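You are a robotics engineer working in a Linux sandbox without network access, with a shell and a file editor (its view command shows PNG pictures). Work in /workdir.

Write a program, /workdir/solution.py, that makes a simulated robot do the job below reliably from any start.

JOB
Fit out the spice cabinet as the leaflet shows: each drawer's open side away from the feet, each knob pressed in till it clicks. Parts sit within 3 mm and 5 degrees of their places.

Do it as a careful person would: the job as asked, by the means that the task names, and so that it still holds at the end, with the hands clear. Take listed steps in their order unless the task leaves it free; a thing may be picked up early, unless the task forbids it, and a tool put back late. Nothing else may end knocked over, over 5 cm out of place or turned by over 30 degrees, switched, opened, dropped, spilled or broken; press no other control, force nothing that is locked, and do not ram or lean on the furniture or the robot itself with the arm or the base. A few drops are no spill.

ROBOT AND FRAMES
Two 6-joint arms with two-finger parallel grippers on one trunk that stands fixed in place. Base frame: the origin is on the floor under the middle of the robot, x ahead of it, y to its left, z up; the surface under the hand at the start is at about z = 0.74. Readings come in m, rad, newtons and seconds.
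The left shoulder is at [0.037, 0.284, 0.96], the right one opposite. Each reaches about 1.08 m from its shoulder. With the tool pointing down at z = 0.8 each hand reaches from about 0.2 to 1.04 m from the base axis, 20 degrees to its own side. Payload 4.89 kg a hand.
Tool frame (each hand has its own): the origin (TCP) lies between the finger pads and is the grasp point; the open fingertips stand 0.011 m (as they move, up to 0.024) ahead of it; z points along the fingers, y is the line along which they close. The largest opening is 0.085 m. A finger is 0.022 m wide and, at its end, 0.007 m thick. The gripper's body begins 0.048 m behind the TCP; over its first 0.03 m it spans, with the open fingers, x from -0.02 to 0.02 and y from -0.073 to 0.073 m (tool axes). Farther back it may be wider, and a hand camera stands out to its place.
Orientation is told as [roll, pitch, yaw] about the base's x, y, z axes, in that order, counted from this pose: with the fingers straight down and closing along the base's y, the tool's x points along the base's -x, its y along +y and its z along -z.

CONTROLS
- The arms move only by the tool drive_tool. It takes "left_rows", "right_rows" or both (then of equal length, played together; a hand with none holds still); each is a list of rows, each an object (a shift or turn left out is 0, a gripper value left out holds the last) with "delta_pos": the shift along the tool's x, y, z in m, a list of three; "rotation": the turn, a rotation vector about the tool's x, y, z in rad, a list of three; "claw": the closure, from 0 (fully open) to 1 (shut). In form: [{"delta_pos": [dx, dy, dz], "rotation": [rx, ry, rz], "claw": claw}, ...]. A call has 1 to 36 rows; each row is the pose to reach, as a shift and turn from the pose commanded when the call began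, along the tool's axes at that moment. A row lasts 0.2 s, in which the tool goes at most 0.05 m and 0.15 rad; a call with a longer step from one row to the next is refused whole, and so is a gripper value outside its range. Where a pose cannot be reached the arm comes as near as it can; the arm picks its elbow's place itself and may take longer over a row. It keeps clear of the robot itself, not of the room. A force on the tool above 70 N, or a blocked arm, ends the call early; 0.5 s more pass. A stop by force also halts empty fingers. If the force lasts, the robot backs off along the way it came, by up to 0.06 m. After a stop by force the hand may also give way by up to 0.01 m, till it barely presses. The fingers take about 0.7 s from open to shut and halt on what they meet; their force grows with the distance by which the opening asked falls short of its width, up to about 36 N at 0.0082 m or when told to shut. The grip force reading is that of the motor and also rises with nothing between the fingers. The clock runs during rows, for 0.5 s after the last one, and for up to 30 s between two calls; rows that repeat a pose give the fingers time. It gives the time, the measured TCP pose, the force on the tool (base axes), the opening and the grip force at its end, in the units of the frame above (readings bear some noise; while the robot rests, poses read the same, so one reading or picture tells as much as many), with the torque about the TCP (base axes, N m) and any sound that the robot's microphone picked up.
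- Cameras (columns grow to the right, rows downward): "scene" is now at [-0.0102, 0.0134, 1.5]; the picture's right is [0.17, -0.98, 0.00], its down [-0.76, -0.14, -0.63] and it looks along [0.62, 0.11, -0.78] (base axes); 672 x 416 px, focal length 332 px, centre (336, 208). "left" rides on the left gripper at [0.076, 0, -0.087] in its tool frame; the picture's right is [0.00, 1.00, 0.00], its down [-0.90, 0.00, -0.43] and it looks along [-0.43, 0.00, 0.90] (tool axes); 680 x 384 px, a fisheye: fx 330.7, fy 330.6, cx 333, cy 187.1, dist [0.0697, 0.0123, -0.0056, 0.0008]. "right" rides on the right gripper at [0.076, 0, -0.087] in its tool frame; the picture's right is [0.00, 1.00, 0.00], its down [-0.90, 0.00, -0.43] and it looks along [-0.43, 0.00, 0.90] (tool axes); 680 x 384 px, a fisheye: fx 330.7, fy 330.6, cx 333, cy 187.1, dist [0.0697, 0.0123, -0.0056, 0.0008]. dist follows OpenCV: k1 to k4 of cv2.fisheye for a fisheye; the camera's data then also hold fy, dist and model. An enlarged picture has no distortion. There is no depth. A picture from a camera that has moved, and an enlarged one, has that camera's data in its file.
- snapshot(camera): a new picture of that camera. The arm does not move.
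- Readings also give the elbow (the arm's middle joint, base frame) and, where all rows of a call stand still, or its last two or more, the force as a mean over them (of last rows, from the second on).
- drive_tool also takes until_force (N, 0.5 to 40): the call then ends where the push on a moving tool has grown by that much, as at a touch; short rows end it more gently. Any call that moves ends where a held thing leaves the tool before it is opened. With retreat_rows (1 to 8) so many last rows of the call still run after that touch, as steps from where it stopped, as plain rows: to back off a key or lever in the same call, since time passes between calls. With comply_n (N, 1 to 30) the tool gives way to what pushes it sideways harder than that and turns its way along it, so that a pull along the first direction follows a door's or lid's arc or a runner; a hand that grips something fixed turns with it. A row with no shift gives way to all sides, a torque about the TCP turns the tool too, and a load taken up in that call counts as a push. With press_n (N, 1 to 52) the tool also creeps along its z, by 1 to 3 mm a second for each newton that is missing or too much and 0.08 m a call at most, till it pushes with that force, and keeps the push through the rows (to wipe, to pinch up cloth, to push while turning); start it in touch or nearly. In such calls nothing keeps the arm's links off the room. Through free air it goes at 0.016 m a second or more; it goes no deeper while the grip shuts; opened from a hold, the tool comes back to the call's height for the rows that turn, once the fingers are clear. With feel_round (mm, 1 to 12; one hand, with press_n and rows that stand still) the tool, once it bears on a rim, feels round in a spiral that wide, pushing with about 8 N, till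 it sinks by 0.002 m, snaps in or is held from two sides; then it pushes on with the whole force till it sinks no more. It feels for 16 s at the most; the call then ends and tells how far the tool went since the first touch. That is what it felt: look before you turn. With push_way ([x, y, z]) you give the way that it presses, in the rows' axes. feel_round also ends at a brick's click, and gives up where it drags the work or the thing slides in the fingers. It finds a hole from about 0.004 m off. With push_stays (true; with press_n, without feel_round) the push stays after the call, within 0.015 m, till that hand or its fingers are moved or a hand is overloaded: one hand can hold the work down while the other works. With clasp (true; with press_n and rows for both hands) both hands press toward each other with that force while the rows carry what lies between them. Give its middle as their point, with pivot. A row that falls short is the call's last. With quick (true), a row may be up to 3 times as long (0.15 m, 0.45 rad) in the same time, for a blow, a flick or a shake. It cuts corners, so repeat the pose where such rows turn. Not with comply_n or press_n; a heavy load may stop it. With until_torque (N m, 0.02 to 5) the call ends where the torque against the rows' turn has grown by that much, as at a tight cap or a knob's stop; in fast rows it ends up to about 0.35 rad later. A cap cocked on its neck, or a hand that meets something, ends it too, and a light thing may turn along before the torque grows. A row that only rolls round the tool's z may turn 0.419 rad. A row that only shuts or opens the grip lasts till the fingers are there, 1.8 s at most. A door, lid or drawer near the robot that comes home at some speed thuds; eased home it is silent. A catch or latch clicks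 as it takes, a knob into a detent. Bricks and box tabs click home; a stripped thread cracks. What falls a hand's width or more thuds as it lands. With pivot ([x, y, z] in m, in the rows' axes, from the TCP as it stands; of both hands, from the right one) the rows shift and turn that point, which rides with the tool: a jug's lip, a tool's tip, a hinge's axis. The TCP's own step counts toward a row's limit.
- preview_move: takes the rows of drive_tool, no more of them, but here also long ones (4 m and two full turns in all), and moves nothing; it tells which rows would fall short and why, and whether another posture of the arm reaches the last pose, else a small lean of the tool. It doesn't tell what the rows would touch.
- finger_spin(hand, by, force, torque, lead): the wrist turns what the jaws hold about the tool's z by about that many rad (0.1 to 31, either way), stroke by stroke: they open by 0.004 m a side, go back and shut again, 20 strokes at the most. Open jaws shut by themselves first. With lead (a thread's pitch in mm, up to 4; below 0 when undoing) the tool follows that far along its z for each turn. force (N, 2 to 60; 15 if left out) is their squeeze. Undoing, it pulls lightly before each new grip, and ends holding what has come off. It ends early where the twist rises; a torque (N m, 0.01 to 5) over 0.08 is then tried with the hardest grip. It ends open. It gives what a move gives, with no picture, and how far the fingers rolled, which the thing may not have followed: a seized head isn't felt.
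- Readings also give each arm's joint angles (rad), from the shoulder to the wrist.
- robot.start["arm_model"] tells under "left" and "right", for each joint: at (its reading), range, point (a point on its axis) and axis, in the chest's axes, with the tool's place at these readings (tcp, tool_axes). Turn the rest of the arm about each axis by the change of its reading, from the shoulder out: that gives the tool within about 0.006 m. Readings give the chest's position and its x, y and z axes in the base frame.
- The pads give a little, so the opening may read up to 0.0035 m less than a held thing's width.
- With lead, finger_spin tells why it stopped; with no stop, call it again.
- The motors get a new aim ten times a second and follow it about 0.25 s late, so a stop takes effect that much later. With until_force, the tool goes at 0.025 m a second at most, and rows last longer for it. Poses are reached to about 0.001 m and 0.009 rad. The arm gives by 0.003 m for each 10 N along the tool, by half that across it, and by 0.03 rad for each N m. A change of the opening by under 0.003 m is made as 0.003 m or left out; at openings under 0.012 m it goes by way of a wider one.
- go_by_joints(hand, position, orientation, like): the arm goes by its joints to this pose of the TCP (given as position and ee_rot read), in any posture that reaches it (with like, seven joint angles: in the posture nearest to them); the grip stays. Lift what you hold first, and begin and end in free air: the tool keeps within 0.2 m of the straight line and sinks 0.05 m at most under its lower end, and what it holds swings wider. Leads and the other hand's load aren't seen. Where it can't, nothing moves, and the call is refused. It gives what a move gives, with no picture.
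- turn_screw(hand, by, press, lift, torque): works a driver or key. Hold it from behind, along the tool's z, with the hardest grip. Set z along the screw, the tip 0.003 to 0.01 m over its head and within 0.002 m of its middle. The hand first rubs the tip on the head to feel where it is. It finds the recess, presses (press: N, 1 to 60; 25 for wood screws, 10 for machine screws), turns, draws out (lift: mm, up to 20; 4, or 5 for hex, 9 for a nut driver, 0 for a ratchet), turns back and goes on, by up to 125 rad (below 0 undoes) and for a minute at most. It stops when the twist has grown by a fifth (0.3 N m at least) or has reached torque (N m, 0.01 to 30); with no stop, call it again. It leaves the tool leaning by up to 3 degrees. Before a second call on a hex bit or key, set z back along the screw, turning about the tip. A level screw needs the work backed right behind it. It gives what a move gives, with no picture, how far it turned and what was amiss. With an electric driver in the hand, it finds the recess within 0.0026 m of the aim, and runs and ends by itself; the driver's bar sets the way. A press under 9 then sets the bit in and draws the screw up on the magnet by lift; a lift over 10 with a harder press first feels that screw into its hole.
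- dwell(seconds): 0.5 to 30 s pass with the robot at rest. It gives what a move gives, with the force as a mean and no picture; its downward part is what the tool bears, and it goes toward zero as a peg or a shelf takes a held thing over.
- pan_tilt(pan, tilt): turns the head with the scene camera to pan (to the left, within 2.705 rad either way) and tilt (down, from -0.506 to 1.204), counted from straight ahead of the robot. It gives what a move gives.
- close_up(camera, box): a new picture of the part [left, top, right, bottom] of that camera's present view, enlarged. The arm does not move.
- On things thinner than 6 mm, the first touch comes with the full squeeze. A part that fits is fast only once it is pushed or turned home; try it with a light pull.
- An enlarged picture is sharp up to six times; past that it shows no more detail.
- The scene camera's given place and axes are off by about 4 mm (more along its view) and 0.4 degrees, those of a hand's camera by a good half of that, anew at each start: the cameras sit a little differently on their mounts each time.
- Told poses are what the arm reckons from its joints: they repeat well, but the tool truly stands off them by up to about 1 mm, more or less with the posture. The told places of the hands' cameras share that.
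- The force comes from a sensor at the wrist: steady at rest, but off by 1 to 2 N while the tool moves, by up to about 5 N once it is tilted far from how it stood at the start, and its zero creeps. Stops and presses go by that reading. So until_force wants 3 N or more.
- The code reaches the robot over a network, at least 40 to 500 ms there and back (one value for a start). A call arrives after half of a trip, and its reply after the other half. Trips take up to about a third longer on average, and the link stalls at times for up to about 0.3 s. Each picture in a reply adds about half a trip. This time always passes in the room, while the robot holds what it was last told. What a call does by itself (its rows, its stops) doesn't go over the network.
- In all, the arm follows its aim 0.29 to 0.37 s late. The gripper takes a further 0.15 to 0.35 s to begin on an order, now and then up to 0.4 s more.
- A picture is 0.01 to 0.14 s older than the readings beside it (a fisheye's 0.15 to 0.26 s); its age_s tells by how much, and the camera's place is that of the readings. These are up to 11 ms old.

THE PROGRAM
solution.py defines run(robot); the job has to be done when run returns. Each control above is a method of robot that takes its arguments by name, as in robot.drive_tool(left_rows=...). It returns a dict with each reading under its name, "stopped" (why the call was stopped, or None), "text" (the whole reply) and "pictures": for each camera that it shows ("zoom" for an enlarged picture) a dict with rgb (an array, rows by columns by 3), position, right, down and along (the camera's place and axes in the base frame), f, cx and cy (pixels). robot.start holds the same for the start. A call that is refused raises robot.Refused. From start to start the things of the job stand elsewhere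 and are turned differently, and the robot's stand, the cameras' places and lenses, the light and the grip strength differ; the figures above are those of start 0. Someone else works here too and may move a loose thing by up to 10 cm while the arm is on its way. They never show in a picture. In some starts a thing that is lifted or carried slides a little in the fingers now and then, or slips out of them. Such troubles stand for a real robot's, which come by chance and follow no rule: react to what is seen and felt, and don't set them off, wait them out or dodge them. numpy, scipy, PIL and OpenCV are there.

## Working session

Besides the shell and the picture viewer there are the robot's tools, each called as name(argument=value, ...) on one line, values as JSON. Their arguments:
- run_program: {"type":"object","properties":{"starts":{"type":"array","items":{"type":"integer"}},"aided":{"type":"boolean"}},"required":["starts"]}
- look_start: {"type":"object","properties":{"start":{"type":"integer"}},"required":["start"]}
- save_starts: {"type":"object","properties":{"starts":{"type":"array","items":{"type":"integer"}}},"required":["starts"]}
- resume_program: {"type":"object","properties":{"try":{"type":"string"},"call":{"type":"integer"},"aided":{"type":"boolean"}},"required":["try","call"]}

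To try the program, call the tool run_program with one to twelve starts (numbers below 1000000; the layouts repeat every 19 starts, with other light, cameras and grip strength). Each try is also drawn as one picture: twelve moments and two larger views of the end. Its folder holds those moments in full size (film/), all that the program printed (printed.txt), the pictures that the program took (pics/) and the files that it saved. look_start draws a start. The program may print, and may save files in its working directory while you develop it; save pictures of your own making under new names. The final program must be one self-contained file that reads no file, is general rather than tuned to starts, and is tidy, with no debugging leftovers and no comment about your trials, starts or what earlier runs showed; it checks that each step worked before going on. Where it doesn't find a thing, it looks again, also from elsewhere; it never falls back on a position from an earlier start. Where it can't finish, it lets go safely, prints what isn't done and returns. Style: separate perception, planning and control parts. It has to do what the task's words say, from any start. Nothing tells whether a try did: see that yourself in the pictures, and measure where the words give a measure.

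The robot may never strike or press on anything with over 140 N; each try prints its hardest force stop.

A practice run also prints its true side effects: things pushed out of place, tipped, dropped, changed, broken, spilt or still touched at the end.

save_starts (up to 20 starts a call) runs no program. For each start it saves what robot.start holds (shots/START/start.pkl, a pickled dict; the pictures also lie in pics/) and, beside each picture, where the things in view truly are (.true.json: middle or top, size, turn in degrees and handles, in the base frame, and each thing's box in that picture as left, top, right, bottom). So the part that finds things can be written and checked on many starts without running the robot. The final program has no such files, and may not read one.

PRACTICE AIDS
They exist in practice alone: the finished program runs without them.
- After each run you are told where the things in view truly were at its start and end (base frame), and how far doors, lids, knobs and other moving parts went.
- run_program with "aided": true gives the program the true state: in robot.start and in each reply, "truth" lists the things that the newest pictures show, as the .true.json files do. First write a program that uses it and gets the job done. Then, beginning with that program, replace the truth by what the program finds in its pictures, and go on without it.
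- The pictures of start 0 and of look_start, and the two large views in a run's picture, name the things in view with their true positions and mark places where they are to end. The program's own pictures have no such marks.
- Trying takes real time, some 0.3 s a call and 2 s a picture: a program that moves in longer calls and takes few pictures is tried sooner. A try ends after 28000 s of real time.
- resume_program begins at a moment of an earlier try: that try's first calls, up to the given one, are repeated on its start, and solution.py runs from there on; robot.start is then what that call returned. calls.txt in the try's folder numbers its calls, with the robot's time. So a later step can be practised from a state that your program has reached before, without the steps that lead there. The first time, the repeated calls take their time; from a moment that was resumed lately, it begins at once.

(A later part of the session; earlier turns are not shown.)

```bash
cd /workdir && cat src/h_job.py
```

```text
# ======================================================================================
# The job
# ======================================================================================

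class Job:
    """Looks over the table, then fits the parts one by one and checks each."""

    TRIES = 12
    HOVER = 15 * MM

    def __init__(self, robot):
        self.robot = robot
        self.arms = {hand: Arm(robot, hand) for hand in HANDS}
        self.head = Head(robot)
        self.scene, self.trouble_spot, self.tried = None, None, []
        self.unseen = [Thing(MAT, shift(0.6, 0, 0.85), np.array([box((-400, 400), (-700, 700), (-110, 0))]))]

    # ---- Getting about ----

    def obstacles(self, but=None):
        return self.unseen + (self.scene.things(but) if self.scene else [])

    def park(self, arm):
        if difference(arm.tool, arm.rest)[0] > 0.02:
            arm.travel(arm.rest, self.obstacles())

    def use(self, arm):
        """The arm, once the other one is out of its way."""
        for other in self.arms.values():
            if other is not arm:
                self.park(other)
        return arm

    def arms_for(self, point):
        """Both arms, the one on the point's side of the carcass first."""
        hands = HANDS if point[1] > self.scene.carcass.frame[1, 3] else HANDS[::-1]
        return [self.arms[hand] for hand in hands]

    def look(self, arm, target, distance, width, toward=UP, spin=None):
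        return self.use(arm).look(target, distance, width, self.obstacles(), toward, spin)

    def looks(self, target, distance, width, directions):
        """Pictures of a point from as many of the directions as a hand can get to."""
        views = []
        for toward in directions:
            for arm in self.arms_for(target):
                try:
                    views.append(self.look(arm, target, distance, width, toward))
                    break
                except Mishap as mishap:
                    print(mishap)
        return views

    # ---- Looking ----

    def get_bearings(self):
        """Find the carcass and the things round it, and bring all three cameras into agreement on it."""
        for arm in self.arms.values():
            arm.glide(shift(z=max(0, 1.1 - arm.tool[2, 3])) @ arm.tool)
            self.park(arm)
        for x, y in ((0.6, 0), (0.6, 0.3), (0.6, -0.3), (0.85, 0)):
            self.head.face(np.array([x, y, MAT_LEVEL]))
            rough = find_carcass(self.head.picture(np.array([x, y, MAT_LEVEL]), 1.4))
            if rough is not None:
                break
        else:
            raise Mishap("the carcass is not in sight")
        self.scene = Scene(rough)
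        self.head.face(rough[:3, 3])
        self.scene.fixtures = find_fixtures(self.scene.carcass, self.head.picture(rough[:3, 3] + [0.05, 0, 0], 1.05), [])
        seen_at = np.array([self.calibrate(arm, rough) for arm in self.arms.values()])
        carcass = pose(seen_at[:, :3, 3].mean(0)) @ turn(z=np.angle(np.exp(1j * np.array(
            [heading(frame) for frame in seen_at])).sum()))
        self.scene.carcass.frame = carcass
        for arm, frame in zip(self.arms.values(), seen_at):
            arm.offset = pose(carcass[:3, 3] - frame[:3, 3])
            self.park(arm)
        near, wide = self.head.picture(carcass[:3, 3], 0.4), self.head.picture(carcass[:3, 3] + [0.05, 0, 0], 1.05)
        calibrate([near, wide], carcass, spreads(0.1, 0.02), spreads(5, 0.4))
        learn_grey(wide, carcass)
        views = self.overviews([(-0.09, 0.29), (0.19, 0.29), (0.2, 0.04), (-0.16, 0.04),
                                (-0.17, -0.1), (0.15, -0.29), (-0.12, -0.36)])
        self.scene.fixtures = find_fixtures(self.scene.carcass, wide, views) or self.scene.fixtures
        self.scene.update(views)
        self.scene.add_holders()
        self.unseen = []

    def calibrate(self, arm, rough):
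        """Learn how an arm's camera sits, by viewing the carcass and touching its rim; return the carcass's pose."""
        side, views = arm.linkage.mirror[1, 1], []
        for spin, lean, distance in ((-90, 0.45, 0.3), (0, 0.45, 0.34), (90, 0.45, 0.3), (150, 0, 0.24), (90, 0, 0.42)):
            toward = apply(turn(z=side * spin * DEG) @ turn(y=-lean), UP)
            views.append(self.look(arm, rough[:3, 3], distance, max(0.33, 1.1 * distance), toward, side * spin * DEG))
        frame = fit(CARCASS, rough, views[:1], spreads((10, 10, 2), (0.2, 0.2, 1)))
        frame = calibrate(views, pose(frame[:3, 3]) @ turn(z=heading(frame)), spreads(10, (0.05, 0.05, 2)), spreads(3, 0.25))
        learn_grey(views[-1], frame)
        if support(CARCASS, frame, views) < 0.5:
            raise Mishap(f"the {arm.hand} camera does not make out the carcass")
        felt = self.press(arm, apply(frame, (0, side * 99.5 * MM, 0)), 50 * MM, 10)
        if abs(felt) < 6 * MM:
            frame = calibrate(views, shift(z=felt) @ frame, spreads((3, 3, 0.1), (0.05, 0.05, 1)), spreads(3, 0.25))
        return frame

    def overviews(self, spots, toward=UP):
        """Pictures from high over some spots of the table, given from the carcass's middle."""
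        return [view for x, y in spots
                for view in self.looks(apply(self.scene.carcass.frame, (x, y, -CARCASS_DEPTH)), 0.42, 0.5, [toward])]

    def check_carcass(self):
        """See whether the carcass has been shifted, and look for it anew if it is gone."""
        screens = [thing for arm in self.arms.values() for thing in arm.body + ([arm.held] if arm.load else [])]
        view = self.head.picture(self.scene.carcass.middle, 0.42)
        view.screens = screens
        if not self.scene.follow_carcass(view):
            frame = find_carcass(self.head.picture(self.scene.carcass.middle, 0.8))
            if frame is not None:
                self.scene.move_carcass(frame)
                self.scene.follow_carcass(view)

    def search(self, shapes):
        """Look over the whole table again for a part, from other places than before."""
        lean = unit(np.r_[RANDOM.uniform(-0.3, 0.3, 2), 1])
        spots = np.array([(-0.15, 0.36), (0.17, 0.36), (0.17, 0.08), (-0.2, 0.08),
                          (-0.2, -0.08), (0.17, -0.08), (0.17, -0.36), (-0.15, -0.36)])
        self.scene.update(self.overviews(spots + RANDOM.uniform(-0.04, 0.04, 2), lean))
        if self.scene.lacks(shapes):
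            self.look_round(self.scene.carcass.middle + (0, RANDOM.uniform(-0.15, 0.15), 0), shapes)

    def look_round(self, point, shapes):
        """Look from ever more sides for a part that has gone from a point, or has fallen there."""
        point, first, views = np.r_[point[:2], MAT_LEVEL + 0.03], RANDOM.uniform(0, 1), []
        for lean, offset in ((0.3, 0), (0.55, 0.5), (0.15, 0.25)):
            bearings = (first + offset + np.arange(4)) * np.pi / 2
            views += self.looks(point, 0.36, 0.44, [apply(turn(z=bearing) @ turn(y=lean), UP) for bearing in bearings])
            self.scene.update(views, point)
            if not self.scene.lacks(shapes):
                break

    def examine(self, part):
        """Look at a loose part from two sides or more; return what is truly there, or None."""
        size, place, views, thing = part.shape.radius, part.middle, [], None
        for sides in [viewing_sides(part, lean, self.scene.screens(part)) for lean in (0.5, 0.85)]:
            views += self.looks(place, 0.17 + size, 0.12 + 2 * size, sides)
            self.scene.update(views, place)
            found = [thing for thing in self.scene.loose if thing.shape.colour == part.shape.colour
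                     and np.linalg.norm(thing.middle - place) < 0.5 * size + 5 * MM]
            thing = min(found, key=lambda thing: np.linalg.norm(thing.middle - place), default=None)
            if thing is not None and views and self.scene.refine(thing, views) and thing.belief > LIKELY:
                break
        return thing if views else None

    def inspect(self, seat):
        """The part as it is seen in its seat, or None."""
        screens = self.scene.screens()
        for toward in (UP, unit([-0.3, 0.3, 1])):
            views = self.looks(seat.top, 0.2, 0.3, [toward])
            if views:
                part = Thing(seat.shape, fit(seat.shape, seat.frame, views, spreads((1, 1, 0.1), (0.2, 0.2, 0.5)), screens))
                part.belief = plausibility(part, views, screens)
                if part.belief > LIKELY:
                    return part
        return None

    # ---- Choosing ----

    def plan(self, part, seat, but=None):
        """The arm and the transfer that bring a part straight to its seat, or None."""
        plans = []
        for arm in self.arms_for(part.middle):
            transfer = plan_fitting(arm.linkage, part, seat.frame, self.obstacles(but or part))
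            if transfer is not None:
                plans.append((arm, transfer))
                if transfer.cost < 3:
                    break
        return min(plans, key=lambda plan: plan[1].cost, default=None)

    def tries_at(self, part):
        """How often a part has been tried where it lies."""
        return sum(np.linalg.norm(place - part.middle) < 0.02 for place in self.tried)

    def choose(self, seat):
        """The loose part that looks easiest to fit at a seat, or None."""
        def effort(part):
            plan = self.plan(part, seat) if part.shape is seat.shape else None
            in_the_way = self.scene.carcass.grown(0.02).blocks(part.middle + 0.2 * UP, part.middle - 0.2 * UP)
            return (8 if plan is None else plan[1].cost) + 15 * (1 - part.belief) + 5 * self.tries_at(part) - 12 * in_the_way

        return min((part for part in self.scene.loose if part.shape in seat.kinds), key=effort, default=None)

    # ---- Handling ----

    def take(self, arm, part, transfer):
        """Grip a loose part and lift it."""
        shape, others = part.shape, self.scene.screens(part)
        self.use(arm).travel(part.frame @ transfer.grip @ shift(z=-RUN_UP), self.obstacles(), gap=transfer.opening)
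        arm.transfer, arm.clicked, self.trouble_spot = transfer, False, part.middle
        views = [arm.picture(part.middle, 0.03 + 2.4 * shape.radius)]
        if share_seen(part, views[0], others) > 0.25:
            part.frame = fit(shape, part.frame, views, spreads((1, 1, 0.5), 0.7), others)
            if support(shape, part.frame, views, others) < 0.4:
                raise Mishap(f"the {shape.name} is no longer where it was")
        grasp = part.frame @ transfer.grip
        arm.glide(grasp, force=8)
        if difference(arm.tool, grasp)[0] > 3 * MM:
            arm.glide(grasp @ shift(z=-RUN_UP))
            raise Mishap(f"the fingers met something on their way to the {shape.name}")
        arm.settle(grasp)
        off = inverse(arm.tool) @ grasp
        arm.set_gap(0)
        if not -4 * MM < arm.gap - transfer.width < 3 * MM:
            arm.let_go()
            raise Mishap(f"the fingers did not get hold of the {shape.name}")
        self.scene.loose.remove(part)
        arm.load = Thing(shape, shift(off[0, 3], 0, off[2, 3]) @ turn(y=rotation_vector(off)[1]) @ inverse(transfer.grip))
        lifted = np.array([shift(z=height * MM) @ arm.tool for height in range(30, 111, 10)])
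        free = clearance(arm.linkage, lifted, arm.gap, self.obstacles(), arm.load) > MARGIN
        if not arm.glide(lifted[free.argmax()]):
            raise Mishap(f"the {shape.name} did not come up: {arm.reply['stopped']}")

    def measure(self, arm, anchor):
        """Find where the load sits in the hand; return the correction that a thing near it gives for the hand's pose."""
        part, screens = arm.held, self.scene.screens(anchor)
        self.check_carcass()
        near = arm.picture(part.middle - self.HOVER * UP, 0.1 + 2 * part.shape.radius)
        far = self.head.picture(part.middle - self.HOVER * UP, 0.15 + 2 * part.shape.radius)
        far.screens = arm.body
        correction = align(near, anchor, screens + [part])
        align(far, anchor, screens + [part])
        tool = correction @ arm.tool
        part = in_hand(Thing(part.shape, tool @ arm.load.frame), [near, far], tool, self.scene.screens())
        if part.belief < 0.35:
            raise Mishap(f"the {part.shape.name} is not seen in the hand")
        if is_reversed(part, [far], self.scene.screens()):
            raise Mishap(f"the {part.shape.name} in the hand does not face as it should")
        arm.load.frame = inverse(tool) @ part.frame
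        return correction

    def insert(self, arm, seat):
        """Bring the held part over its seat, feel it in, lower it and let it go; return how high it then stands."""
        load, release, likeness = arm.load, arm.transfer.release, inverse(seat.frame) @ arm.transfer.goal
        foot = apply(seat.frame, load.shape.corners)[:, 2].min()
        depth = seat.anchor.frame[2, 3] - foot
        nose = apply(inverse(arm.transfer.goal), np.r_[seat.frame[:2, 3], foot])
        lead, entry, slack = np.array((3, 3.6, 3) if load.shape is KNOB else (7, 9, 12)) * MM

        def tool_at(height):
            return inverse(correction) @ shift(z=height) @ seat.frame @ likeness @ inverse(load.frame)

        def height():
            return arm.tool[2, 3] - tool_at(0)[2, 3]

        correction = np.eye(4)
        for _ in range(5):
            for _ in range(3):
                arm.travel(tool_at(depth + self.HOVER), self.obstacles())
                correction = self.measure(arm, seat.anchor)
                far, wide = difference(arm.tool, tool_at(depth + self.HOVER))
                if far < 3 * MM and wide < 2 * DEG:
                    break
            arm.glide(tool_at(depth + lead))
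            arm.settle(tool_at(depth + lead), apply(load.frame, nose))
            if arm.feel_in(lead + entry):
                arm.glide(shift(z=(release or -3 * MM) - height()) @ arm.tool, force=10)
                proud = height()
                if proud < release + slack:
                    arm.let_go()
                    return proud
            arm.glide(shift(z=depth + self.HOVER - height()) @ arm.tool)
        raise Mishap(f"the {load.shape.name} does not go in")

    def put_down(self, arm):
        """Set the held part down on the mat, at its transfer's goal."""
        goal, shape = arm.transfer.goal, arm.load.shape
        arm.travel(shift(z=25 * MM) @ goal @ inverse(arm.load.frame), self.obstacles())
        view = arm.picture(arm.held.middle, 0.03 + 2.4 * shape.radius)
        arm.load.frame = inverse(arm.tool) @ in_hand(arm.held, [view], arm.tool, []).frame
        arm.glide(shift(z=8 * MM) @ goal @ inverse(arm.load.frame))
        arm.glide(shift(z=arm.transfer.release or -2 * MM) @ goal @ inverse(arm.load.frame), force=4)
        self.scene.loose.append(arm.held)
        self.trouble_spot = arm.held.middle
        arm.let_go()

    def stage(self, part, seat):
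        """Lay a part that can't be fitted from where it is so that it can, or else where there is more room."""
        for useful, arm in itertools.product((lambda laid: self.plan(laid, seat, part) is not None, lambda laid: True),
                                             self.arms_for(part.middle)):
            transfer = plan_staging(arm.linkage, part, self.scene, useful)
            if transfer is not None:
                self.take(arm, part, transfer)
                return self.put_down(arm)
        self.drag(part, seat)

    def drag(self, part, seat):
        """Draw a part that can't be taken toward more room, with the fingertips laid on it."""
        for arm in self.arms_for(part.middle):
            way = plan_drag(arm.linkage, part, self.scene)
            if way is not None:
                self.use(arm).travel(way[0] @ shift(z=-RUN_UP), self.obstacles(), gap=0)
                arm.glide(way[0] @ shift(z=5 * MM), force=4)
                arm.drive(arm.linkage.line(arm.tool, way[1] @ inverse(way[0]) @ arm.tool, 4 * MM), press_n=5)
                arm.glide(arm.tool @ shift(z=-2 * RUN_UP))
                return self.look_round(part.middle, seat.kinds)
        raise Mishap(f"there is no way to take the {part.shape.name}")

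    def press(self, arm, point, above, force, things=()):
        """Push down on a point with the shut fingers, from a height above it; return how far over it they stop."""
        tool = plan_press(arm.linkage, arm.tool, point, self.obstacles())
        arm.travel(shift(z=above) @ tool, self.obstacles() + list(things))
        arm.set_gap(0)
        arm.glide(shift(z=-12 * MM) @ tool, force=force)
        height = arm.tool[2, 3] - tool[2, 3]
        arm.glide(shift(z=max(RUN_UP, above - height)) @ arm.tool)
        return height

    def finish(self, arm, seat, proud):
        """Press a part that stands in its seat home, and see that it is there."""
        shape, self.trouble_spot = seat.shape, seat.top
        for force in (35, 40) if shape is KNOB else (12, 25):
            above = max(proud, 0) + 3 * MM
            proud = self.press(arm, seat.top, above + 10 * MM, force, [Thing(shape, shift(z=above) @ seat.frame)])
            if proud < 1 * MM and (arm.clicked or shape is not KNOB):
                break
        if proud < -5 * MM:
            raise Mishap(f"the {shape.name} is not in its seat")
        if proud > 2 * MM:
            self.scene.loose.append(Thing(shape, shift(z=proud) @ seat.frame))
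            raise Mishap(f"the {shape.name} stands proud")
        seat.part = self.inspect(seat) or Thing(shape, seat.frame)
        self.scene.fitted.append(seat.part)

    # ---- Putting things right ----

    def unload(self, arm):
        """Put what a hand still holds down on a free spot, or else straight below."""
        load, self.trouble_spot, arm.load = arm.load, arm.held.middle, None
        arm.set_gap(0)
        if arm.gap > 0.5 * arm.transfer.width:
            arm.load = load
            transfer = plan_staging(arm.linkage, arm.held, self.scene, lambda laid: True, arm.transfer)
            if transfer is not None:
                arm.transfer = transfer
                return self.put_down(arm)
        arm.lower()

    def recover(self):
        """After a mishap: empty the hands and lift them."""
        for arm in self.arms.values():
            if arm.load is not None:
                try:
                    self.unload(arm)
                except Mishap as mishap:
                    print(mishap)
                    if arm.load is not None:
                        self.trouble_spot = arm.held.middle
                        arm.lower()
            if arm.tool[2, 3] < 0.95:
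                arm.glide(shift(z=0.96 - arm.tool[2, 3]) @ arm.tool)

    def take_stock(self, seat):
        """After a mishap: see whether the part has dropped into its seat, or else where it is."""
        self.check_carcass()
        known = any(np.linalg.norm(part.middle - seat.top) < 0.05 for part in self.scene.loose)
        if np.linalg.norm((self.trouble_spot - seat.top)[:2]) < 0.03 and not known and self.inspect(seat):
            self.finish(self.arms_for(seat.top)[0], seat, 5 * MM)
        else:
            self.look_round(self.trouble_spot, seat.kinds)

    # ---- The work ----

    def attempt(self, seat):
        """Take one step toward filling a seat: look for a part, lay it better, or fit it."""
        part = self.choose(seat)
        if part is None:
            return self.search(seat.kinds)
        self.tried.append(part.middle)
        self.trouble_spot, part.shape = part.middle, seat.shape
        part = self.examine(part)
        if part is None:
            raise Mishap(f"the {seat.shape.name} is not where it was seen")
        if part.shape is seat.shape:
            if self.tries_at(part) % 4 == 0 < self.tries_at(part):
                return self.drag(part, seat)
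            plan = self.plan(part, seat)
            if plan is None:
                return self.stage(part, seat)
            arm, transfer = plan
            self.take(arm, part, transfer)
            self.finish(arm, seat, self.insert(arm, seat))

    def works(self, step, seat):
        """Take a step; if it goes wrong, make things safe and return False."""
        try:
            step(seat)
            return True
        except (Mishap, self.robot.Refused) as mishap:
            print(mishap)
            self.recover()
            return False

    def fill(self, seat):
        """Try some times to fit a part at a seat."""
        for _ in range(self.TRIES):
            self.trouble_spot = seat.top
            if seat.part is None and not self.works(self.attempt, seat):
                self.works(self.take_stock, seat)

    def steps(self):
        """The leaflet's steps, each a list of seats."""
        for places in (SHELF_PLACES, PARTITION_PLACES, DRAWER_PLACES):
            seats = [Seat(shape, self.scene.carcass, place) for shape, place in places]
            yield seats
        yield [Seat(KNOB, seat.part, np.eye(4)) for seat in seats]

    def assemble(self):
        for seats in self.steps():
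            for seat in seats + seats:
                self.fill(seat)
            if any(seat.part is None for seat in seats):
                return

    def run(self):
        try:
            self.get_bearings()
            self.assemble()
        except (Mishap, self.robot.Refused) as mishap:
            print(mishap)
            self.recover()
        for arm in self.arms.values():
            self.park(arm)
        fitted = [thing.shape for thing in self.scene.fitted] if self.scene else []
        missing = [f"{count - fitted.count(shape)} x {shape.name}" for shape, count in KIT.items() if fitted.count(shape) < count]
        print("Not fitted: " + ", ".join(missing) if missing else "The cabinet is fitted out.")


def run(robot):
    Job(robot).run()
```

```bash
cd /workdir && cat src/f_planning.py src/g_control.py
```

```text
# ---- Keeping clear --------------------------------------------------------------------

FAR = 0.04
MARGIN = 1.5 * MM
STEEPEST = 62 * DEG
TRUNK = Thing(None, np.eye(4), np.array([box((-200, 200), (-520, 520), (0, 1020))]))


def room_left(centres, radii, things):
    """Least distance of each set of spheres from the things; the ground may come three times as near."""
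    radii = np.broadcast_to(radii, centres.shape[:2])
    least = np.minimum(FAR, 3 * (centres[..., 2] - radii - TABLE_HEIGHT))
    for thing in things:
        corners = apply(thing.frame, box_corners(np.array([thing.boxes.min((0, 1)), thing.boxes.max((0, 1))])))
        near = centres[..., 2] - radii < corners[:, 2].max() + FAR
        for axis in (1, 0):
            near &= np.abs(centres[..., axis] - corners[:, axis].mean()) - radii < np.ptp(corners[:, axis]) / 2 + FAR
        distance = (thing.distance(centres[near]) - radii[near]) * (3 if thing.shape is MAT else 1)
        least[near] = np.minimum(least[near], distance)
    return least.min(1)


def clearance(linkage, tools, gap, things, load=None):
    """How far the hand, the arm and a load (a thing in the tool's frame) keep from the things."""
    angles, joints = linkage.solve(tools)
    spheres = hand_spheres(gap)
    between = np.array([(0.4, 0.6, 0, 0), (0.2, 0.8, 0, 0), (0, 1, 0, 0), (0, 0.5, 0.5, 0), (0, 0, 1, 0), (0, 0, 0, 1)])
    points, radii = spheres[:, :3], spheres[:, 3] + 2 * MM * (1 - spheres[:, 4])
    if load is not None:
        surface = apply(load.frame, np.r_[load.shape.corners, load.shape.points[::3]])
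        points, radii = np.r_[points, surface], np.r_[radii, np.zeros(len(surface))]
    least = room_left(np.concatenate([apply(tools, points), between @ joints], axis=1),
                      np.r_[radii, np.full(len(between), 0.072)], things + [TRUNK])
    return np.where(linkage.slack(angles) > 0.04, least, -1.0)


def awkwardness(linkage, tools):
    """A cost that grows as a posture nears the arm's limits."""
    return np.maximum(0, 0.35 - linkage.slack(linkage.solve(tools)[0])) * 4


def low_ways(start, goal, back):
    """Lists of stops that keep a load near the mat, and back from the table's edge, till it has to rise."""
    for least_x, share, rise, over in itertools.product((back, 0), np.arange(0.9, 0.1, -0.1), (0, 0.025), (0, 0.016)):
        first, last = shift(z=rise) @ start, shift(z=over) @ goal
        x, y = (start + share * (goal - start))[:2, 3]
        foot, top = (pose((max(x, least_x), y, end[2, 3]), goal[:3, :3]) for end in (first, last))
        yield [start, first, foot, top, last, goal]


def detours(start, goal):
    """Lists of stops from start to goal: the straight way first, then ever higher and wider ones."""
    def at(position, end):
        return pose(position, end[:3, :3])

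    yield [start, goal]
    top = max(start[2, 3], goal[2, 3])
    for rise in (0, 0.012, 0.025, 0.05, 0.08, 0.12, 0.17, 0.25):
        first, last = (shift(z=top + rise - end[2, 3]) @ end for end in (start, goal))
        yield [start, first, last, goal]
        middle = (first[:3, 3] + last[:3, 3]) / 2
        for turning_point in (last[:3, 3], first[:3, 3], middle - (0.07, 0, 0), middle - (0.15, 0, 0)):
            yield [start, first, at(turning_point, start), at(turning_point, goal), last, goal]
    for _ in range(60):
        first, last = (pose(RANDOM.uniform((-0.08, -0.05, 0), (0.03, 0.05, 0.15))) @ end @ shift(z=-RANDOM.uniform(0, 0.05))
                       for end in (start, goal))
        turning_point = (first[:3, 3] + last[:3, 3]) / 2 + RANDOM.uniform((-0.2, -0.2, 0), (0.1, 0.2, 0.15))
        yield [start, first, at(turning_point, start), at(turning_point, goal), last, goal]


def plan_route(linkage, start, goal, gap, things, load=None):
    """Poses along the lowest clear way from start to goal, or None."""
    ends = clearance(linkage, np.array([start, goal]), gap, things, load)
    ways = detours(start, goal)
    if load is not None and goal[2, 3] > start[2, 3] + 0.03:
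        carcass = next(thing for thing in things if thing.shape is CARCASS)
        ways = itertools.chain((stops for stops in low_ways(start, goal, carcass.frame[0, 3])
                                if clearance(linkage, np.array(stops[2:4]), gap, things, load).min() > 0.012
                                and carcass.distance(apply(stops[2] @ load.frame, load.shape.corners)).min() > 0.04), ways)
    best, best_shortfall = None, 4 * MM
    for stops in ways:
        legs = [(first, last) for first, last in zip(stops, stops[1:]) if max(difference(first, last)) > 1e-6]
        if not legs:
            return [goal]
        dense = np.concatenate([linkage.line(first, last, 0.01, 0.06) for first, last in legs])
        away = [np.linalg.norm(dense[:, :3, 3] - end[:3, 3], axis=1) for end in (start, goal)]
        wanted = np.minimum(0.016 if load is None else 0.013,
                            np.minimum(ends[0] + 0.3 * away[0], max(ends[1], 0) + 0.3 * away[1]) - MM)
        shortfall = (wanted - clearance(linkage, dense, gap, things, load)).max()
        if shortfall < best_shortfall:
            best, best_shortfall = legs, shortfall
        if shortfall <= 0:
            break
    if best is None:
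        return None
    stride = 0.045 if load is None else 0.03
    return [tool for first, last in best for tool in linkage.line(first, last, stride)]


def plan_look(linkage, start, target, distance, things, toward=UP, spin=None):
    """Tool pose that aims the hand's camera at a point from about the given direction, or None."""
    tools, costs = [], []
    for lean, bearing in [(0, 0)] + list(itertools.product((0.25, 0.5), np.arange(0, 2 * np.pi, np.pi / 3))):
        for farther, angle in itertools.product((0, 0.05), np.arange(-np.pi, np.pi, np.pi / 12)):
            camera = (frame_along(target, toward) @ turn(lean * np.cos(bearing), lean * np.sin(bearing))
                      @ shift(z=distance + farther) @ turn(z=angle - np.pi / 2) @ POINTING_DOWN)
            tools.append(camera @ inverse(CAMERA_ON_TOOL))
            costs.append(8 * lean + 20 * farther + (0 if spin is None else 3 * abs(np.angle(np.exp(1j * (angle - spin))))))
    tools = np.array(tools)
    turning = Rotation.from_matrix(tools[:, :3, :3] @ start[:3, :3].T).magnitude()
    costs = costs + 0.4 * turning + awkwardness(linkage, tools) - 2 * -tools[:, 2, 2]
    usable = (clearance(linkage, tools, FULL_OPENING, things) > 0.02) & (-tools[:, 2, 2] > np.cos(STEEPEST))
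    return tools[usable][np.argmin(costs[usable])] if usable.any() else None


def viewing_sides(part, lean, things):
    """Two directions from which a part is little hidden; they lie across the part, if that can be."""
    across = unit(part.frame[:3, 0 if abs(part.frame[2, 0]) < 0.7 else 1] * [1, 1, 0])
    options = []
    for bearing, steep in itertools.product(np.arange(8) * np.pi / 4, (False, True)):
        toward = unit(UP + (0.25 if steep else lean) * apply(turn(z=bearing), across))
        eye = part.middle + 0.25 * toward
        points, weights = near_side(part, eye)
        clear = ~np.any([thing.blocks(eye, points + 3 * MM * toward) for thing in things], axis=0)
        options.append((min(weights @ clear, 0.75) + 0.15 * abs(np.cos(bearing)) - 0.15 * steep, toward))
    (_, first), (_, second) = max(itertools.combinations(options, 2), key=lambda pair: (
        pair[0][0] + pair[1][0] + 0.6 * min(np.linalg.norm(pair[0][1] - pair[1][1]), 0.7)))
    return first, second


def plan_press(linkage, start, point, things):
    """Upright tool pose that puts the shut fingertips on a point."""
    tools = np.array([pose(point + fingertip(0) * UP) @ turn(z=spin * DEG) @ POINTING_DOWN for spin in range(0, 360, 45)])
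    turning = Rotation.from_matrix(tools[:, :3, :3] @ start[:3, :3].T).magnitude()
    cramped = clearance(linkage, shift(z=5 * MM) @ tools, 0, things) < MARGIN
    return tools[np.argmin(turning + 3 * awkwardness(linkage, tools) + 100 * cramped)]


# ---- Grips and transfers --------------------------------------------------------------

RUN_UP = 35 * MM


class Grips:
    """Ways to pinch a part where it has one width: poses of the tool in the part's frame."""

    def __init__(self, shape, width, pinches, beyond, offsets=(0,), through=None):
        """Each pinch is a point, a closing axis and a cost. The fingertips reach `beyond` that point:
        along the fingers, or with their leading corner along the axis `through` a board."""
        self.width = width * MM
        self.opening = min(FULL_OPENING, self.width + (7 if shape is KNOB else 11) * MM)
        frames, costs = [], []
        for (point, axis, cost), side, angle, offset in itertools.product(pinches, (1, -1), range(0, 360, 15), offsets):
            axes = turn(*swing(np.eye(3)[1], side * unit(axis))) @ turn(y=angle * DEG)
            across, _, along = (0, 0, 0) if through is None else through @ axes[:3, :3]
            corner = np.array([10.5 * np.sign(across * along) * min(1, 3 * abs(across)), 0, 0]) * MM
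            reach = beyond * MM * (axes[:3, 2] if through is None else np.sign(along) * through)
            frames.append(pose(np.array(point) * MM + reach) @ axes @ pose(-corner)
                          @ shift(offset * MM, 0, -fingertip(self.width)))
            costs.append(cost + 0.05 * abs(offset))
        spheres = hand_spheres(self.width)
        if shape is KNOB:
            spheres = spheres[spheres[:, 4] == 0]
        room = box_distance(apply(np.array(frames), spheres[:, :3]), shape.boxes) - spheres[:, 3]
        fits = (room > np.where(spheres[:, 4], -0.5 * MM, 3 * MM)).all(1)
        self.frames, self.costs = np.array(frames)[fits], np.array(costs)[fits]


def grips_for(shape):
    x, y, z = np.eye(3)
    if shape is KNOB:
        axes = [(np.sin(spin), np.cos(spin), 0) for spin in np.arange(0, np.pi, np.pi / 12)]
        grips = [Grips(shape, 21, [((0, 0, KNOB.GRIP_HEIGHT / MM), axis, 0) for axis in axes], 5.5, (-4.5, 0, 4.5))]
        section = np.array([(0, side * radius, height) for radius, height in KNOB.PROFILE / MM for side in (-1, 1)])
        for slant in (25, 45, 65, 90):
            axis = np.cos(slant * DEG) * y + np.sin(slant * DEG) * z
            reach = section @ axis
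            middle = (section[reach.argmin()] + section[reach.argmax()]) / 2 * (1, slant < 90, 1)
            grips.append(Grips(shape, np.ptp(reach), [(middle * mirror, axis * mirror, 3) for mirror in (1, (1, -1, 1))],
                               5.5, (-3, 0, 3)))
        return grips
    if shape in SHELVES:
        return [Grips(shape, 10, [((0, along, high), x, abs(along) / 15 + 2 * (abs(high) > 17))
                                  for along in (0, -25, 25, -50, 50, -75, 75) for high in (-17, 17, -27, 27)], 14),
                Grips(shape, 70, [((0, along, 0), z, 3 + abs(along) / 50) for along in (0, -40, 40, -75, 75)], 4, through=x)]
    if shape is PARTITION:
        return [Grips(shape, 6, [((0, 0, -20), y, 0), ((0, 0, 20), y, 0), ((-12, 0, 0), y, 2), ((12, 0, 0), y, 2)], 12),
                Grips(shape, 51.2, [((0, 0, high), x, 3) for high in (-24, 0, 24)], 2.3, through=y),
                Grips(shape, 70, [((along, 0, 0), z, 4) for along in (-15, 0, 15)], 2.3, through=y)]
    half = shape.boxes[1][1, 1] / MM
    ends = (0, 12 - half, half - 12)
    grips = [Grips(shape, 50.8, [((0, along, -4.5), x, 0.05 * abs(along)) for along in ends], 8.5),
             Grips(shape, 50.8, [((0, along, -4.5), x, 4 + 0.05 * abs(along)) for along in ends], 3),
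             Grips(shape, 44.8, [((0, along, -74.5), x, 2 + 0.05 * abs(along)) for along in ends], 10),
             Grips(shape, 77, [((10, along, -38.5), z, 5) for along in ends], 10)]
    if shape is SMALL_DRAWER:
        grips += [Grips(shape, 2 * half + 3.6, [((ahead, 0, -4.5), y, 0.3 + 0.04 * abs(ahead)) for ahead in (0, -13, 13)], 8.5),
                  Grips(shape, 2 * half, [((0, 0, -38), y, 2)], 8)]
    return grips


GRIPS = {shape: grips_for(shape) for shape in KIT}

# Turns that leave a part looking the same, and the heights over its seat at which it may be let go.
LIKENESSES = {shape: [np.eye(4)] for shape in DRAWERS}
LIKENESSES.update({shape: [np.eye(4), turn(x=np.pi)] for shape in SHELVES})
LIKENESSES[PARTITION] = [np.eye(4), turn(x=np.pi), turn(y=np.pi), turn(z=np.pi)]
LIKENESSES[KNOB] = [turn(z=spin * DEG) for spin in range(0, 360, 15)]
RELEASES = {shape: np.array((0, 1.5, 3) if shape is KNOB else (0, 8, 17, 23, 30, 37, 44)) * MM for shape in KIT}


class Transfer:
    """How to bring a part to a goal: the tool's pose in the part's frame, and the height of the release."""

    def __init__(self, cost, grips, grip, goal, release):
        self.cost, self.grip, self.goal, self.release = cost, grip, goal, release
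        self.width, self.opening = grips.width, grips.opening


def posture_costs(linkage, tools):
    """Cost of working at each pose; infinite where the arm can't, or the hand would lie too flat."""
    lean = np.arccos(np.clip(-tools[:, 2, 2], -1, 1))
    usable = lean < STEEPEST
    costs = np.full(len(tools), np.inf)
    if usable.any():
        costs[usable] = (lean[usable] / 0.8) ** 2 + awkwardness(linkage, tools[usable])
    return costs


def crowding_costs(linkage, tools, grips, things):
    """Cost of the room round the hand as it comes in, grips and leaves at each pose."""
    costs = np.full(len(tools), np.inf)
    room = np.full(len(tools), FAR)
    for back, gap in ((0, grips.opening), (0, grips.width), (0.5 * RUN_UP, grips.opening), (RUN_UP, grips.opening)):
        clear = room > MARGIN
        if clear.any():
            room[clear] = np.minimum(room[clear], clearance(linkage, tools[clear] @ shift(z=-back), gap, things))
    clear = room > MARGIN
    costs[clear] = 0.3 * np.maximum(0, 5 - room[clear] / MM)
    return costs


def plan_transfer(linkage, part, goals, releases, things, held=None):
    """The easiest way to take a part and set it at one of the goals, or None; `held` keeps a transfer's grip."""
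    best = None
    for grips in GRIPS[part.shape] if held is None else [held]:
        frames, costs = (grips.frames, grips.costs) if held is None else (held.grip[None], np.zeros(1))
        if held is None:
            costs = costs + posture_costs(linkage, part.frame @ frames)
        tools = np.array(goals)[None] @ frames[:, None]
        setting = posture_costs(linkage, tools.reshape(-1, 4, 4)).reshape(tools.shape[:2])
        hopeful = np.flatnonzero(costs + setting.min(1) < (np.inf if best is None else best.cost))
        if held is None and len(hopeful):
            costs[hopeful] += crowding_costs(linkage, part.frame @ frames[hopeful], grips, things)
        totals = (costs[:, None] + setting).ravel()
        order = np.argsort(totals)[:min(np.isfinite(totals).sum(), 600)]
        for batch in np.array_split(order, 1 + len(order) // 60):
            for release in releases:
                batch = batch[totals[batch] + 50 * release < (np.inf if best is None else best.cost)]
                if len(batch):
                    full = totals[batch] + 50 * release + crowding_costs(
                        linkage, shift(z=release) @ tools.reshape(-1, 4, 4)[batch], grips, things)
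                    if full.min() < (np.inf if best is None else best.cost):
                        grip, goal = divmod(batch[full.argmin()], len(goals))
                        best = Transfer(full.min(), grips, frames[grip], goals[goal], release)
    return best


def plan_fitting(linkage, part, seat, things, held=None):
    """The easiest way to bring a part straight to its seat, or None."""
    goals = [seat @ likeness for likeness in LIKENESSES[part.shape]]
    return plan_transfer(linkage, part, goals, RELEASES[part.shape], things, held)


def free_spots(part, scene, count):
    """Roomy points on the mat where a part can be put down, not far from where it is."""
    grid = np.array([(x, y, 0) for x in np.arange(-0.14, 0.141, 0.02) for y in np.arange(-0.38, 0.381, 0.02)])
    mats = [thing for thing in scene.fixtures if thing.shape is MAT]
    points = apply(mats[0].frame if mats else scene.carcass.frame @ shift(z=-CARCASS_DEPTH), grid)
    room = np.min([thing.distance(points + 0.02 * UP) for thing in scene.screens(part)]
                  + [(np.abs(MAT.corners[0, :2]) - np.abs(grid[:, :2])).min(1) + 0.02], axis=0)
    merits = np.minimum(room, part.shape.radius + 0.07) - 0.1 * np.linalg.norm(points - part.middle, axis=1)
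    spots = []
    for index in np.argsort(-merits):
        if len(spots) < count and all(np.linalg.norm(points[index] - spot) > 0.07 for spot in spots):
            spots.append(points[index])
    return spots


def plan_drag(linkage, part, scene):
    """Two poses between which the shut fingertips, laid on a part, draw it toward more room; or None."""
    points, weights = near_side(part, part.middle + UP)
    others, best, best_room = scene.screens(part), None, -np.inf
    for point in points[RANDOM.choice(len(points), 200, p=weights)]:
        start = (pose(point) @ turn(*RANDOM.uniform(-0.3, 0.3, 2)) @ turn(z=RANDOM.uniform(-np.pi, np.pi))
                 @ POINTING_DOWN @ shift(z=-fingertip(0)))
        step = apply(turn(z=RANDOM.uniform(-np.pi, np.pi)), (0.04, 0, 0))
        way = np.array([start @ shift(z=-RUN_UP), start, pose(step / 2) @ start, pose(step) @ start])
        room = np.min([other.distance(points + step) for other in others], axis=0).clip(max=0.05)
        room = room.mean() + room.min() - max(0, scene.carcass.frame[0, 3] - 0.1 - (part.middle + step)[0])
        if room > best_room and clearance(linkage, way, 0, scene.things(part)).min() > MARGIN:
            best, best_room = (start, way[-1]), room
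    return best


def plan_staging(linkage, part, scene, useful, held=None):
    """A way to put a part down on the mat so that it passes the test `useful`, or None."""
    shape, things = part.shape, scene.things(part)
    for spot, rest in itertools.product(free_spots(part, scene, 3), RESTS[shape]):
        goals = []
        for spin, likeness in itertools.product(range(0, 360, 45), LIKENESSES[shape][:1 if shape is KNOB else 4]):
            frame = pose(spot) @ turn(z=spin * DEG) @ rest @ likeness @ pose(-shape.middle)
            frame = rested(shape, frame[None], spot[2], spot[2])[0]
            if room_left(apply(frame[None], shape.points) + 3 * MM * UP, 0, scene.screens(part))[0] > 8 * MM:
                goals.append(frame)
        while goals:
            transfer = plan_transfer(linkage, part, goals, np.array([0, 2 * MM]), things, held)
            if transfer is None:
                break
            if useful(Thing(shape, transfer.goal)):
                return transfer
            goals = [goal for goal in goals if not same_pose(shape, goal, transfer.goal, MM)]
    return None


# ======================================================================================
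# Control
# ======================================================================================

class Mishap(Exception):
    """A step did not work out."""


class Arm:
    """One arm with its hand and camera; its poses are shifted to agree with the other arm's."""

    ROWS = 18
    STEP, STEP_ANGLE = 1.15 * MM, 0.009
    SPIRAL = [np.array([(1, 0, 0), (0, 1, 0), (-1, 0, 0), (0, -1, 0)])[side % 4]
              for side in range(13) for _ in range(side // 2 + 1)]

    def __init__(self, robot, hand):
        self.robot, self.hand = robot, hand
        self.linkage = Linkage(hand, robot.start)
        self.mount = Mount()
        self.offset = np.eye(4)
        self.reply = robot.start
        self.load, self.transfer, self.clicked = None, None, False

    @property
    def tool(self):
        axes = Rotation.from_euler("xyz", self.reply[self.hand + "_ee_rot"]).as_matrix() @ POINTING_DOWN[:3, :3]
        return self.offset @ pose(self.reply[self.hand + "_position"], axes)

    @property
    def gap(self):
        return self.reply[self.hand + "_finger_gap"]

    @property
    def force(self):
        return np.array(self.reply.get(self.hand + "_mean force", self.reply[self.hand + "_ft_force"]))

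    @property
    def held(self):
        """The load, which is known in the tool's frame, as a thing in the room."""
        return Thing(self.load.shape, self.tool @ self.load.frame)

    def drive(self, tools, gap=None, **options):
        """Play one row for each pose; return whether the arm got through without a stop."""
        for first in range(0, len(tools), self.ROWS):
            rows, previous = [], np.eye(4)
            for step in inverse(self.tool) @ np.array(tools[first:first + self.ROWS]):
                far, wide = difference(previous, step)
                count = int(max(far / 0.048, wide / 0.145)) + 1
                between = inverse(previous) @ step
                for share in np.arange(1, count + 1) / count:
                    row = previous @ pose(share * between[:3, 3]) @ turn(*share * rotation_vector(between))
                    rows.append({"delta_pos": row[:3, 3].tolist(), "rotation": rotation_vector(row).tolist()})
                previous = step
            if gap is not None:
                rows[0]["claw"] = float(np.interp(gap, (0, 0.009, 0.0343, 0.0593, FULL_OPENING), (1, 0.9, 0.6, 0.3, 0)))
            self.reply = self.robot.drive_tool(**{self.hand + "_rows": rows[:36]}, **options)
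            self.clicked |= "heard: snap" in self.reply["text"]
            if self.load is not None and ("left the tool" in self.reply["text"] or self.gap < 0.5 * self.transfer.width):
                raise Mishap(f"the {self.load.shape.name} has slipped")
            if self.reply["stopped"]:
                return False
        return True

    def travel(self, goal, things, gap=None):
        """Go to a pose by a clear way."""
        route = plan_route(self.linkage, self.tool, goal, self.gap if gap is None else gap, things, self.load)
        if route is None:
            raise Mishap(f"the {self.hand} arm has no clear way")
        if not self.drive(route, gap):
            raise Mishap(f"the {self.hand} arm was stopped: {self.reply['stopped']}")
        far, wide = difference(self.tool, goal)
        if far > 6 * MM or wide > 3 * DEG:
            raise Mishap(f"the {self.hand} arm fell short")

    def nudge(self, offset=(0, 0, 0), twist=(0, 0, 0)):
        """Move a little from the pose last commanded, and stand still long enough to feel the force."""
        return self.drive([nudged(self.tool, np.r_[offset, twist])] * 3)

    def settle(self, goal, point=(0, 0, 0)):
        """Bring a point of the tool's frame as near to its place at a pose as the arm's steps allow."""
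        for _ in range(4):
            twist = rotation_vector(goal @ inverse(self.tool))
            twist[np.abs(twist) < 0.6 * self.STEP_ANGLE] = 0
            offset = apply(goal, point) - apply(nudged(self.tool, np.r_[0, 0, 0, twist]), point)
            offset[np.abs(offset) < 0.57 * self.STEP] = 0
            if not (twist.any() or offset.any()) or not self.nudge(offset, twist):
                break

    def glide(self, goal, force=None):
        """Go straight to a pose, slowly and only till a touch if a force is given; return whether it got there."""
        if force is None:
            return self.drive(self.linkage.line(self.tool, goal, 0.015))
        return self.drive(self.linkage.line(self.tool, goal, 4 * MM), until_force=force)

    def set_gap(self, gap):
        self.drive([self.tool], gap)

    def let_go(self):
        """Open the fingers a little and draw them back."""
        self.load = None
        self.set_gap(max(self.transfer.opening, min(FULL_OPENING, self.gap + 6 * MM)))
        self.glide(self.tool @ shift(z=-RUN_UP))

    def lower(self):
        """Take whatever may be between the fingers straight down till it touches, and let go."""
        self.load = None
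        if self.gap > 2 * MM:
            self.glide(shift(z=MAT_LEVEL - self.tool[2, 3]) @ self.tool, force=4)
            self.let_go()

    def feel_in(self, depth):
        """Lower a held part by a length, rubbing it round where it bears on a rim; say if it went in."""
        self.nudge()
        unloaded, spiral, lowered, leaning, steps = self.force, iter(self.SPIRAL), 0.0, False, np.zeros(3)
        while True:
            push = self.force - unloaded
            bearing = push[2] > 1.5 + 0.4 * np.hypot(*push[:2])
            guided = np.sign(push) * (np.abs(push) > (3 if steps[:2].any() else 1.4)) * (1, 1, 0)
            if bearing and leaning:
                rubs = (rub for rub in spiral if rub @ push > -3.5)
                steps = guided if guided.any() and not steps[:2].any() else next(rubs, None)
                if steps is None:
                    return False
            elif lowered >= depth and not bearing:
                return True
            else:
                steps = guided - UP
                lowered += self.STEP
            leaning = bearing
            if not self.nudge(steps * self.STEP):
                return False

    def picture(self, target, width):
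        """An enlarged picture that shows a field of the given width round a point."""
        lens = self.robot.start["pictures"][self.hand]
        local = apply(inverse(self.tool @ CAMERA_ON_TOOL), target)
        aside = np.arctan2(np.hypot(*local[:2]), local[2])
        centre = (lens["cx"], lens["cy"]) + unit(local[:2]) * lens["f"] * aside * (1 + lens["dist"][0] * aside ** 2)
        half = np.clip(lens["f"] * np.arctan(width / 2 / np.linalg.norm(local)), 45, 185)
        size = np.array(lens["rgb"].shape[1::-1])
        centre = np.clip(centre, half, size - half)
        reply = self.robot.close_up(camera=self.hand, box=[int(round(v)) for v in (*centre - half, *centre + half)])
        view = View(reply["pictures"]["zoom"], self.mount, inverse(self.offset) @ self.tool, self.gap)
        view.correction = self.offset
        return view

    def look(self, target, distance, width, things, toward=UP, spin=None):
        """Go where the camera sees a point from a distance, and take a picture."""
        goal = plan_look(self.linkage, self.tool, target, distance, things, toward, spin)
        if goal is None:
            raise Mishap(f"the {self.hand} camera can't get there")
        self.travel(goal, things, gap=FULL_OPENING)
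        return self.picture(target, width)

    @property
    def body(self):
        """The hand and the arm's links as things that may hide others."""
        joints = apply(self.offset, self.linkage.solve(self.tool[None])[1][0])
        links = [Thing(None, frame_along(start, end - start),
                       np.array([box((-55, 55), (-55, 55), (-50, 50 + np.linalg.norm(end - start) / MM))]))
                 for start, end in zip(joints, joints[1:])]
        return links + [Thing(None, self.tool, np.r_[finger_boxes(self.gap), [box((-62, 100), (-45, 45), (-300, -78))]])]

    @property
    def rest(self):
        return shift(0.45, 0.62 * self.linkage.mirror[1, 1], 1.12) @ POINTING_DOWN


class Head:
    """The scene camera."""

    def __init__(self, robot):
        self.robot, self.mount = robot, Mount()
        self.view = View(robot.start["pictures"]["scene"], self.mount)

    def face(self, target):
        sight = target - self.view.eye
        self.robot.pan_tilt(pan=float(np.arctan2(sight[1], sight[0])),
                            tilt=float(min(1.2, np.arctan2(-sight[2], np.hypot(*sight[:2])))))
        self.view = View(self.robot.snapshot(camera="scene")["pictures"]["scene"], self.mount)
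        return self.view

    def picture(self, target, width):
        """An enlarged picture that shows a field of the given width round a point."""
        centre, depth = self.view.project(target)
        half = self.view.size / 2 * np.clip(self.view.focal * width / depth / self.view.size[0], 1 / 6, 1)
        centre = np.clip(centre, half, self.view.size - half)
        reply = self.robot.close_up(camera="scene", box=[int(round(v)) for v in (*centre - half, *centre + half)])
        return View(reply["pictures"]["zoom"], self.mount)
```

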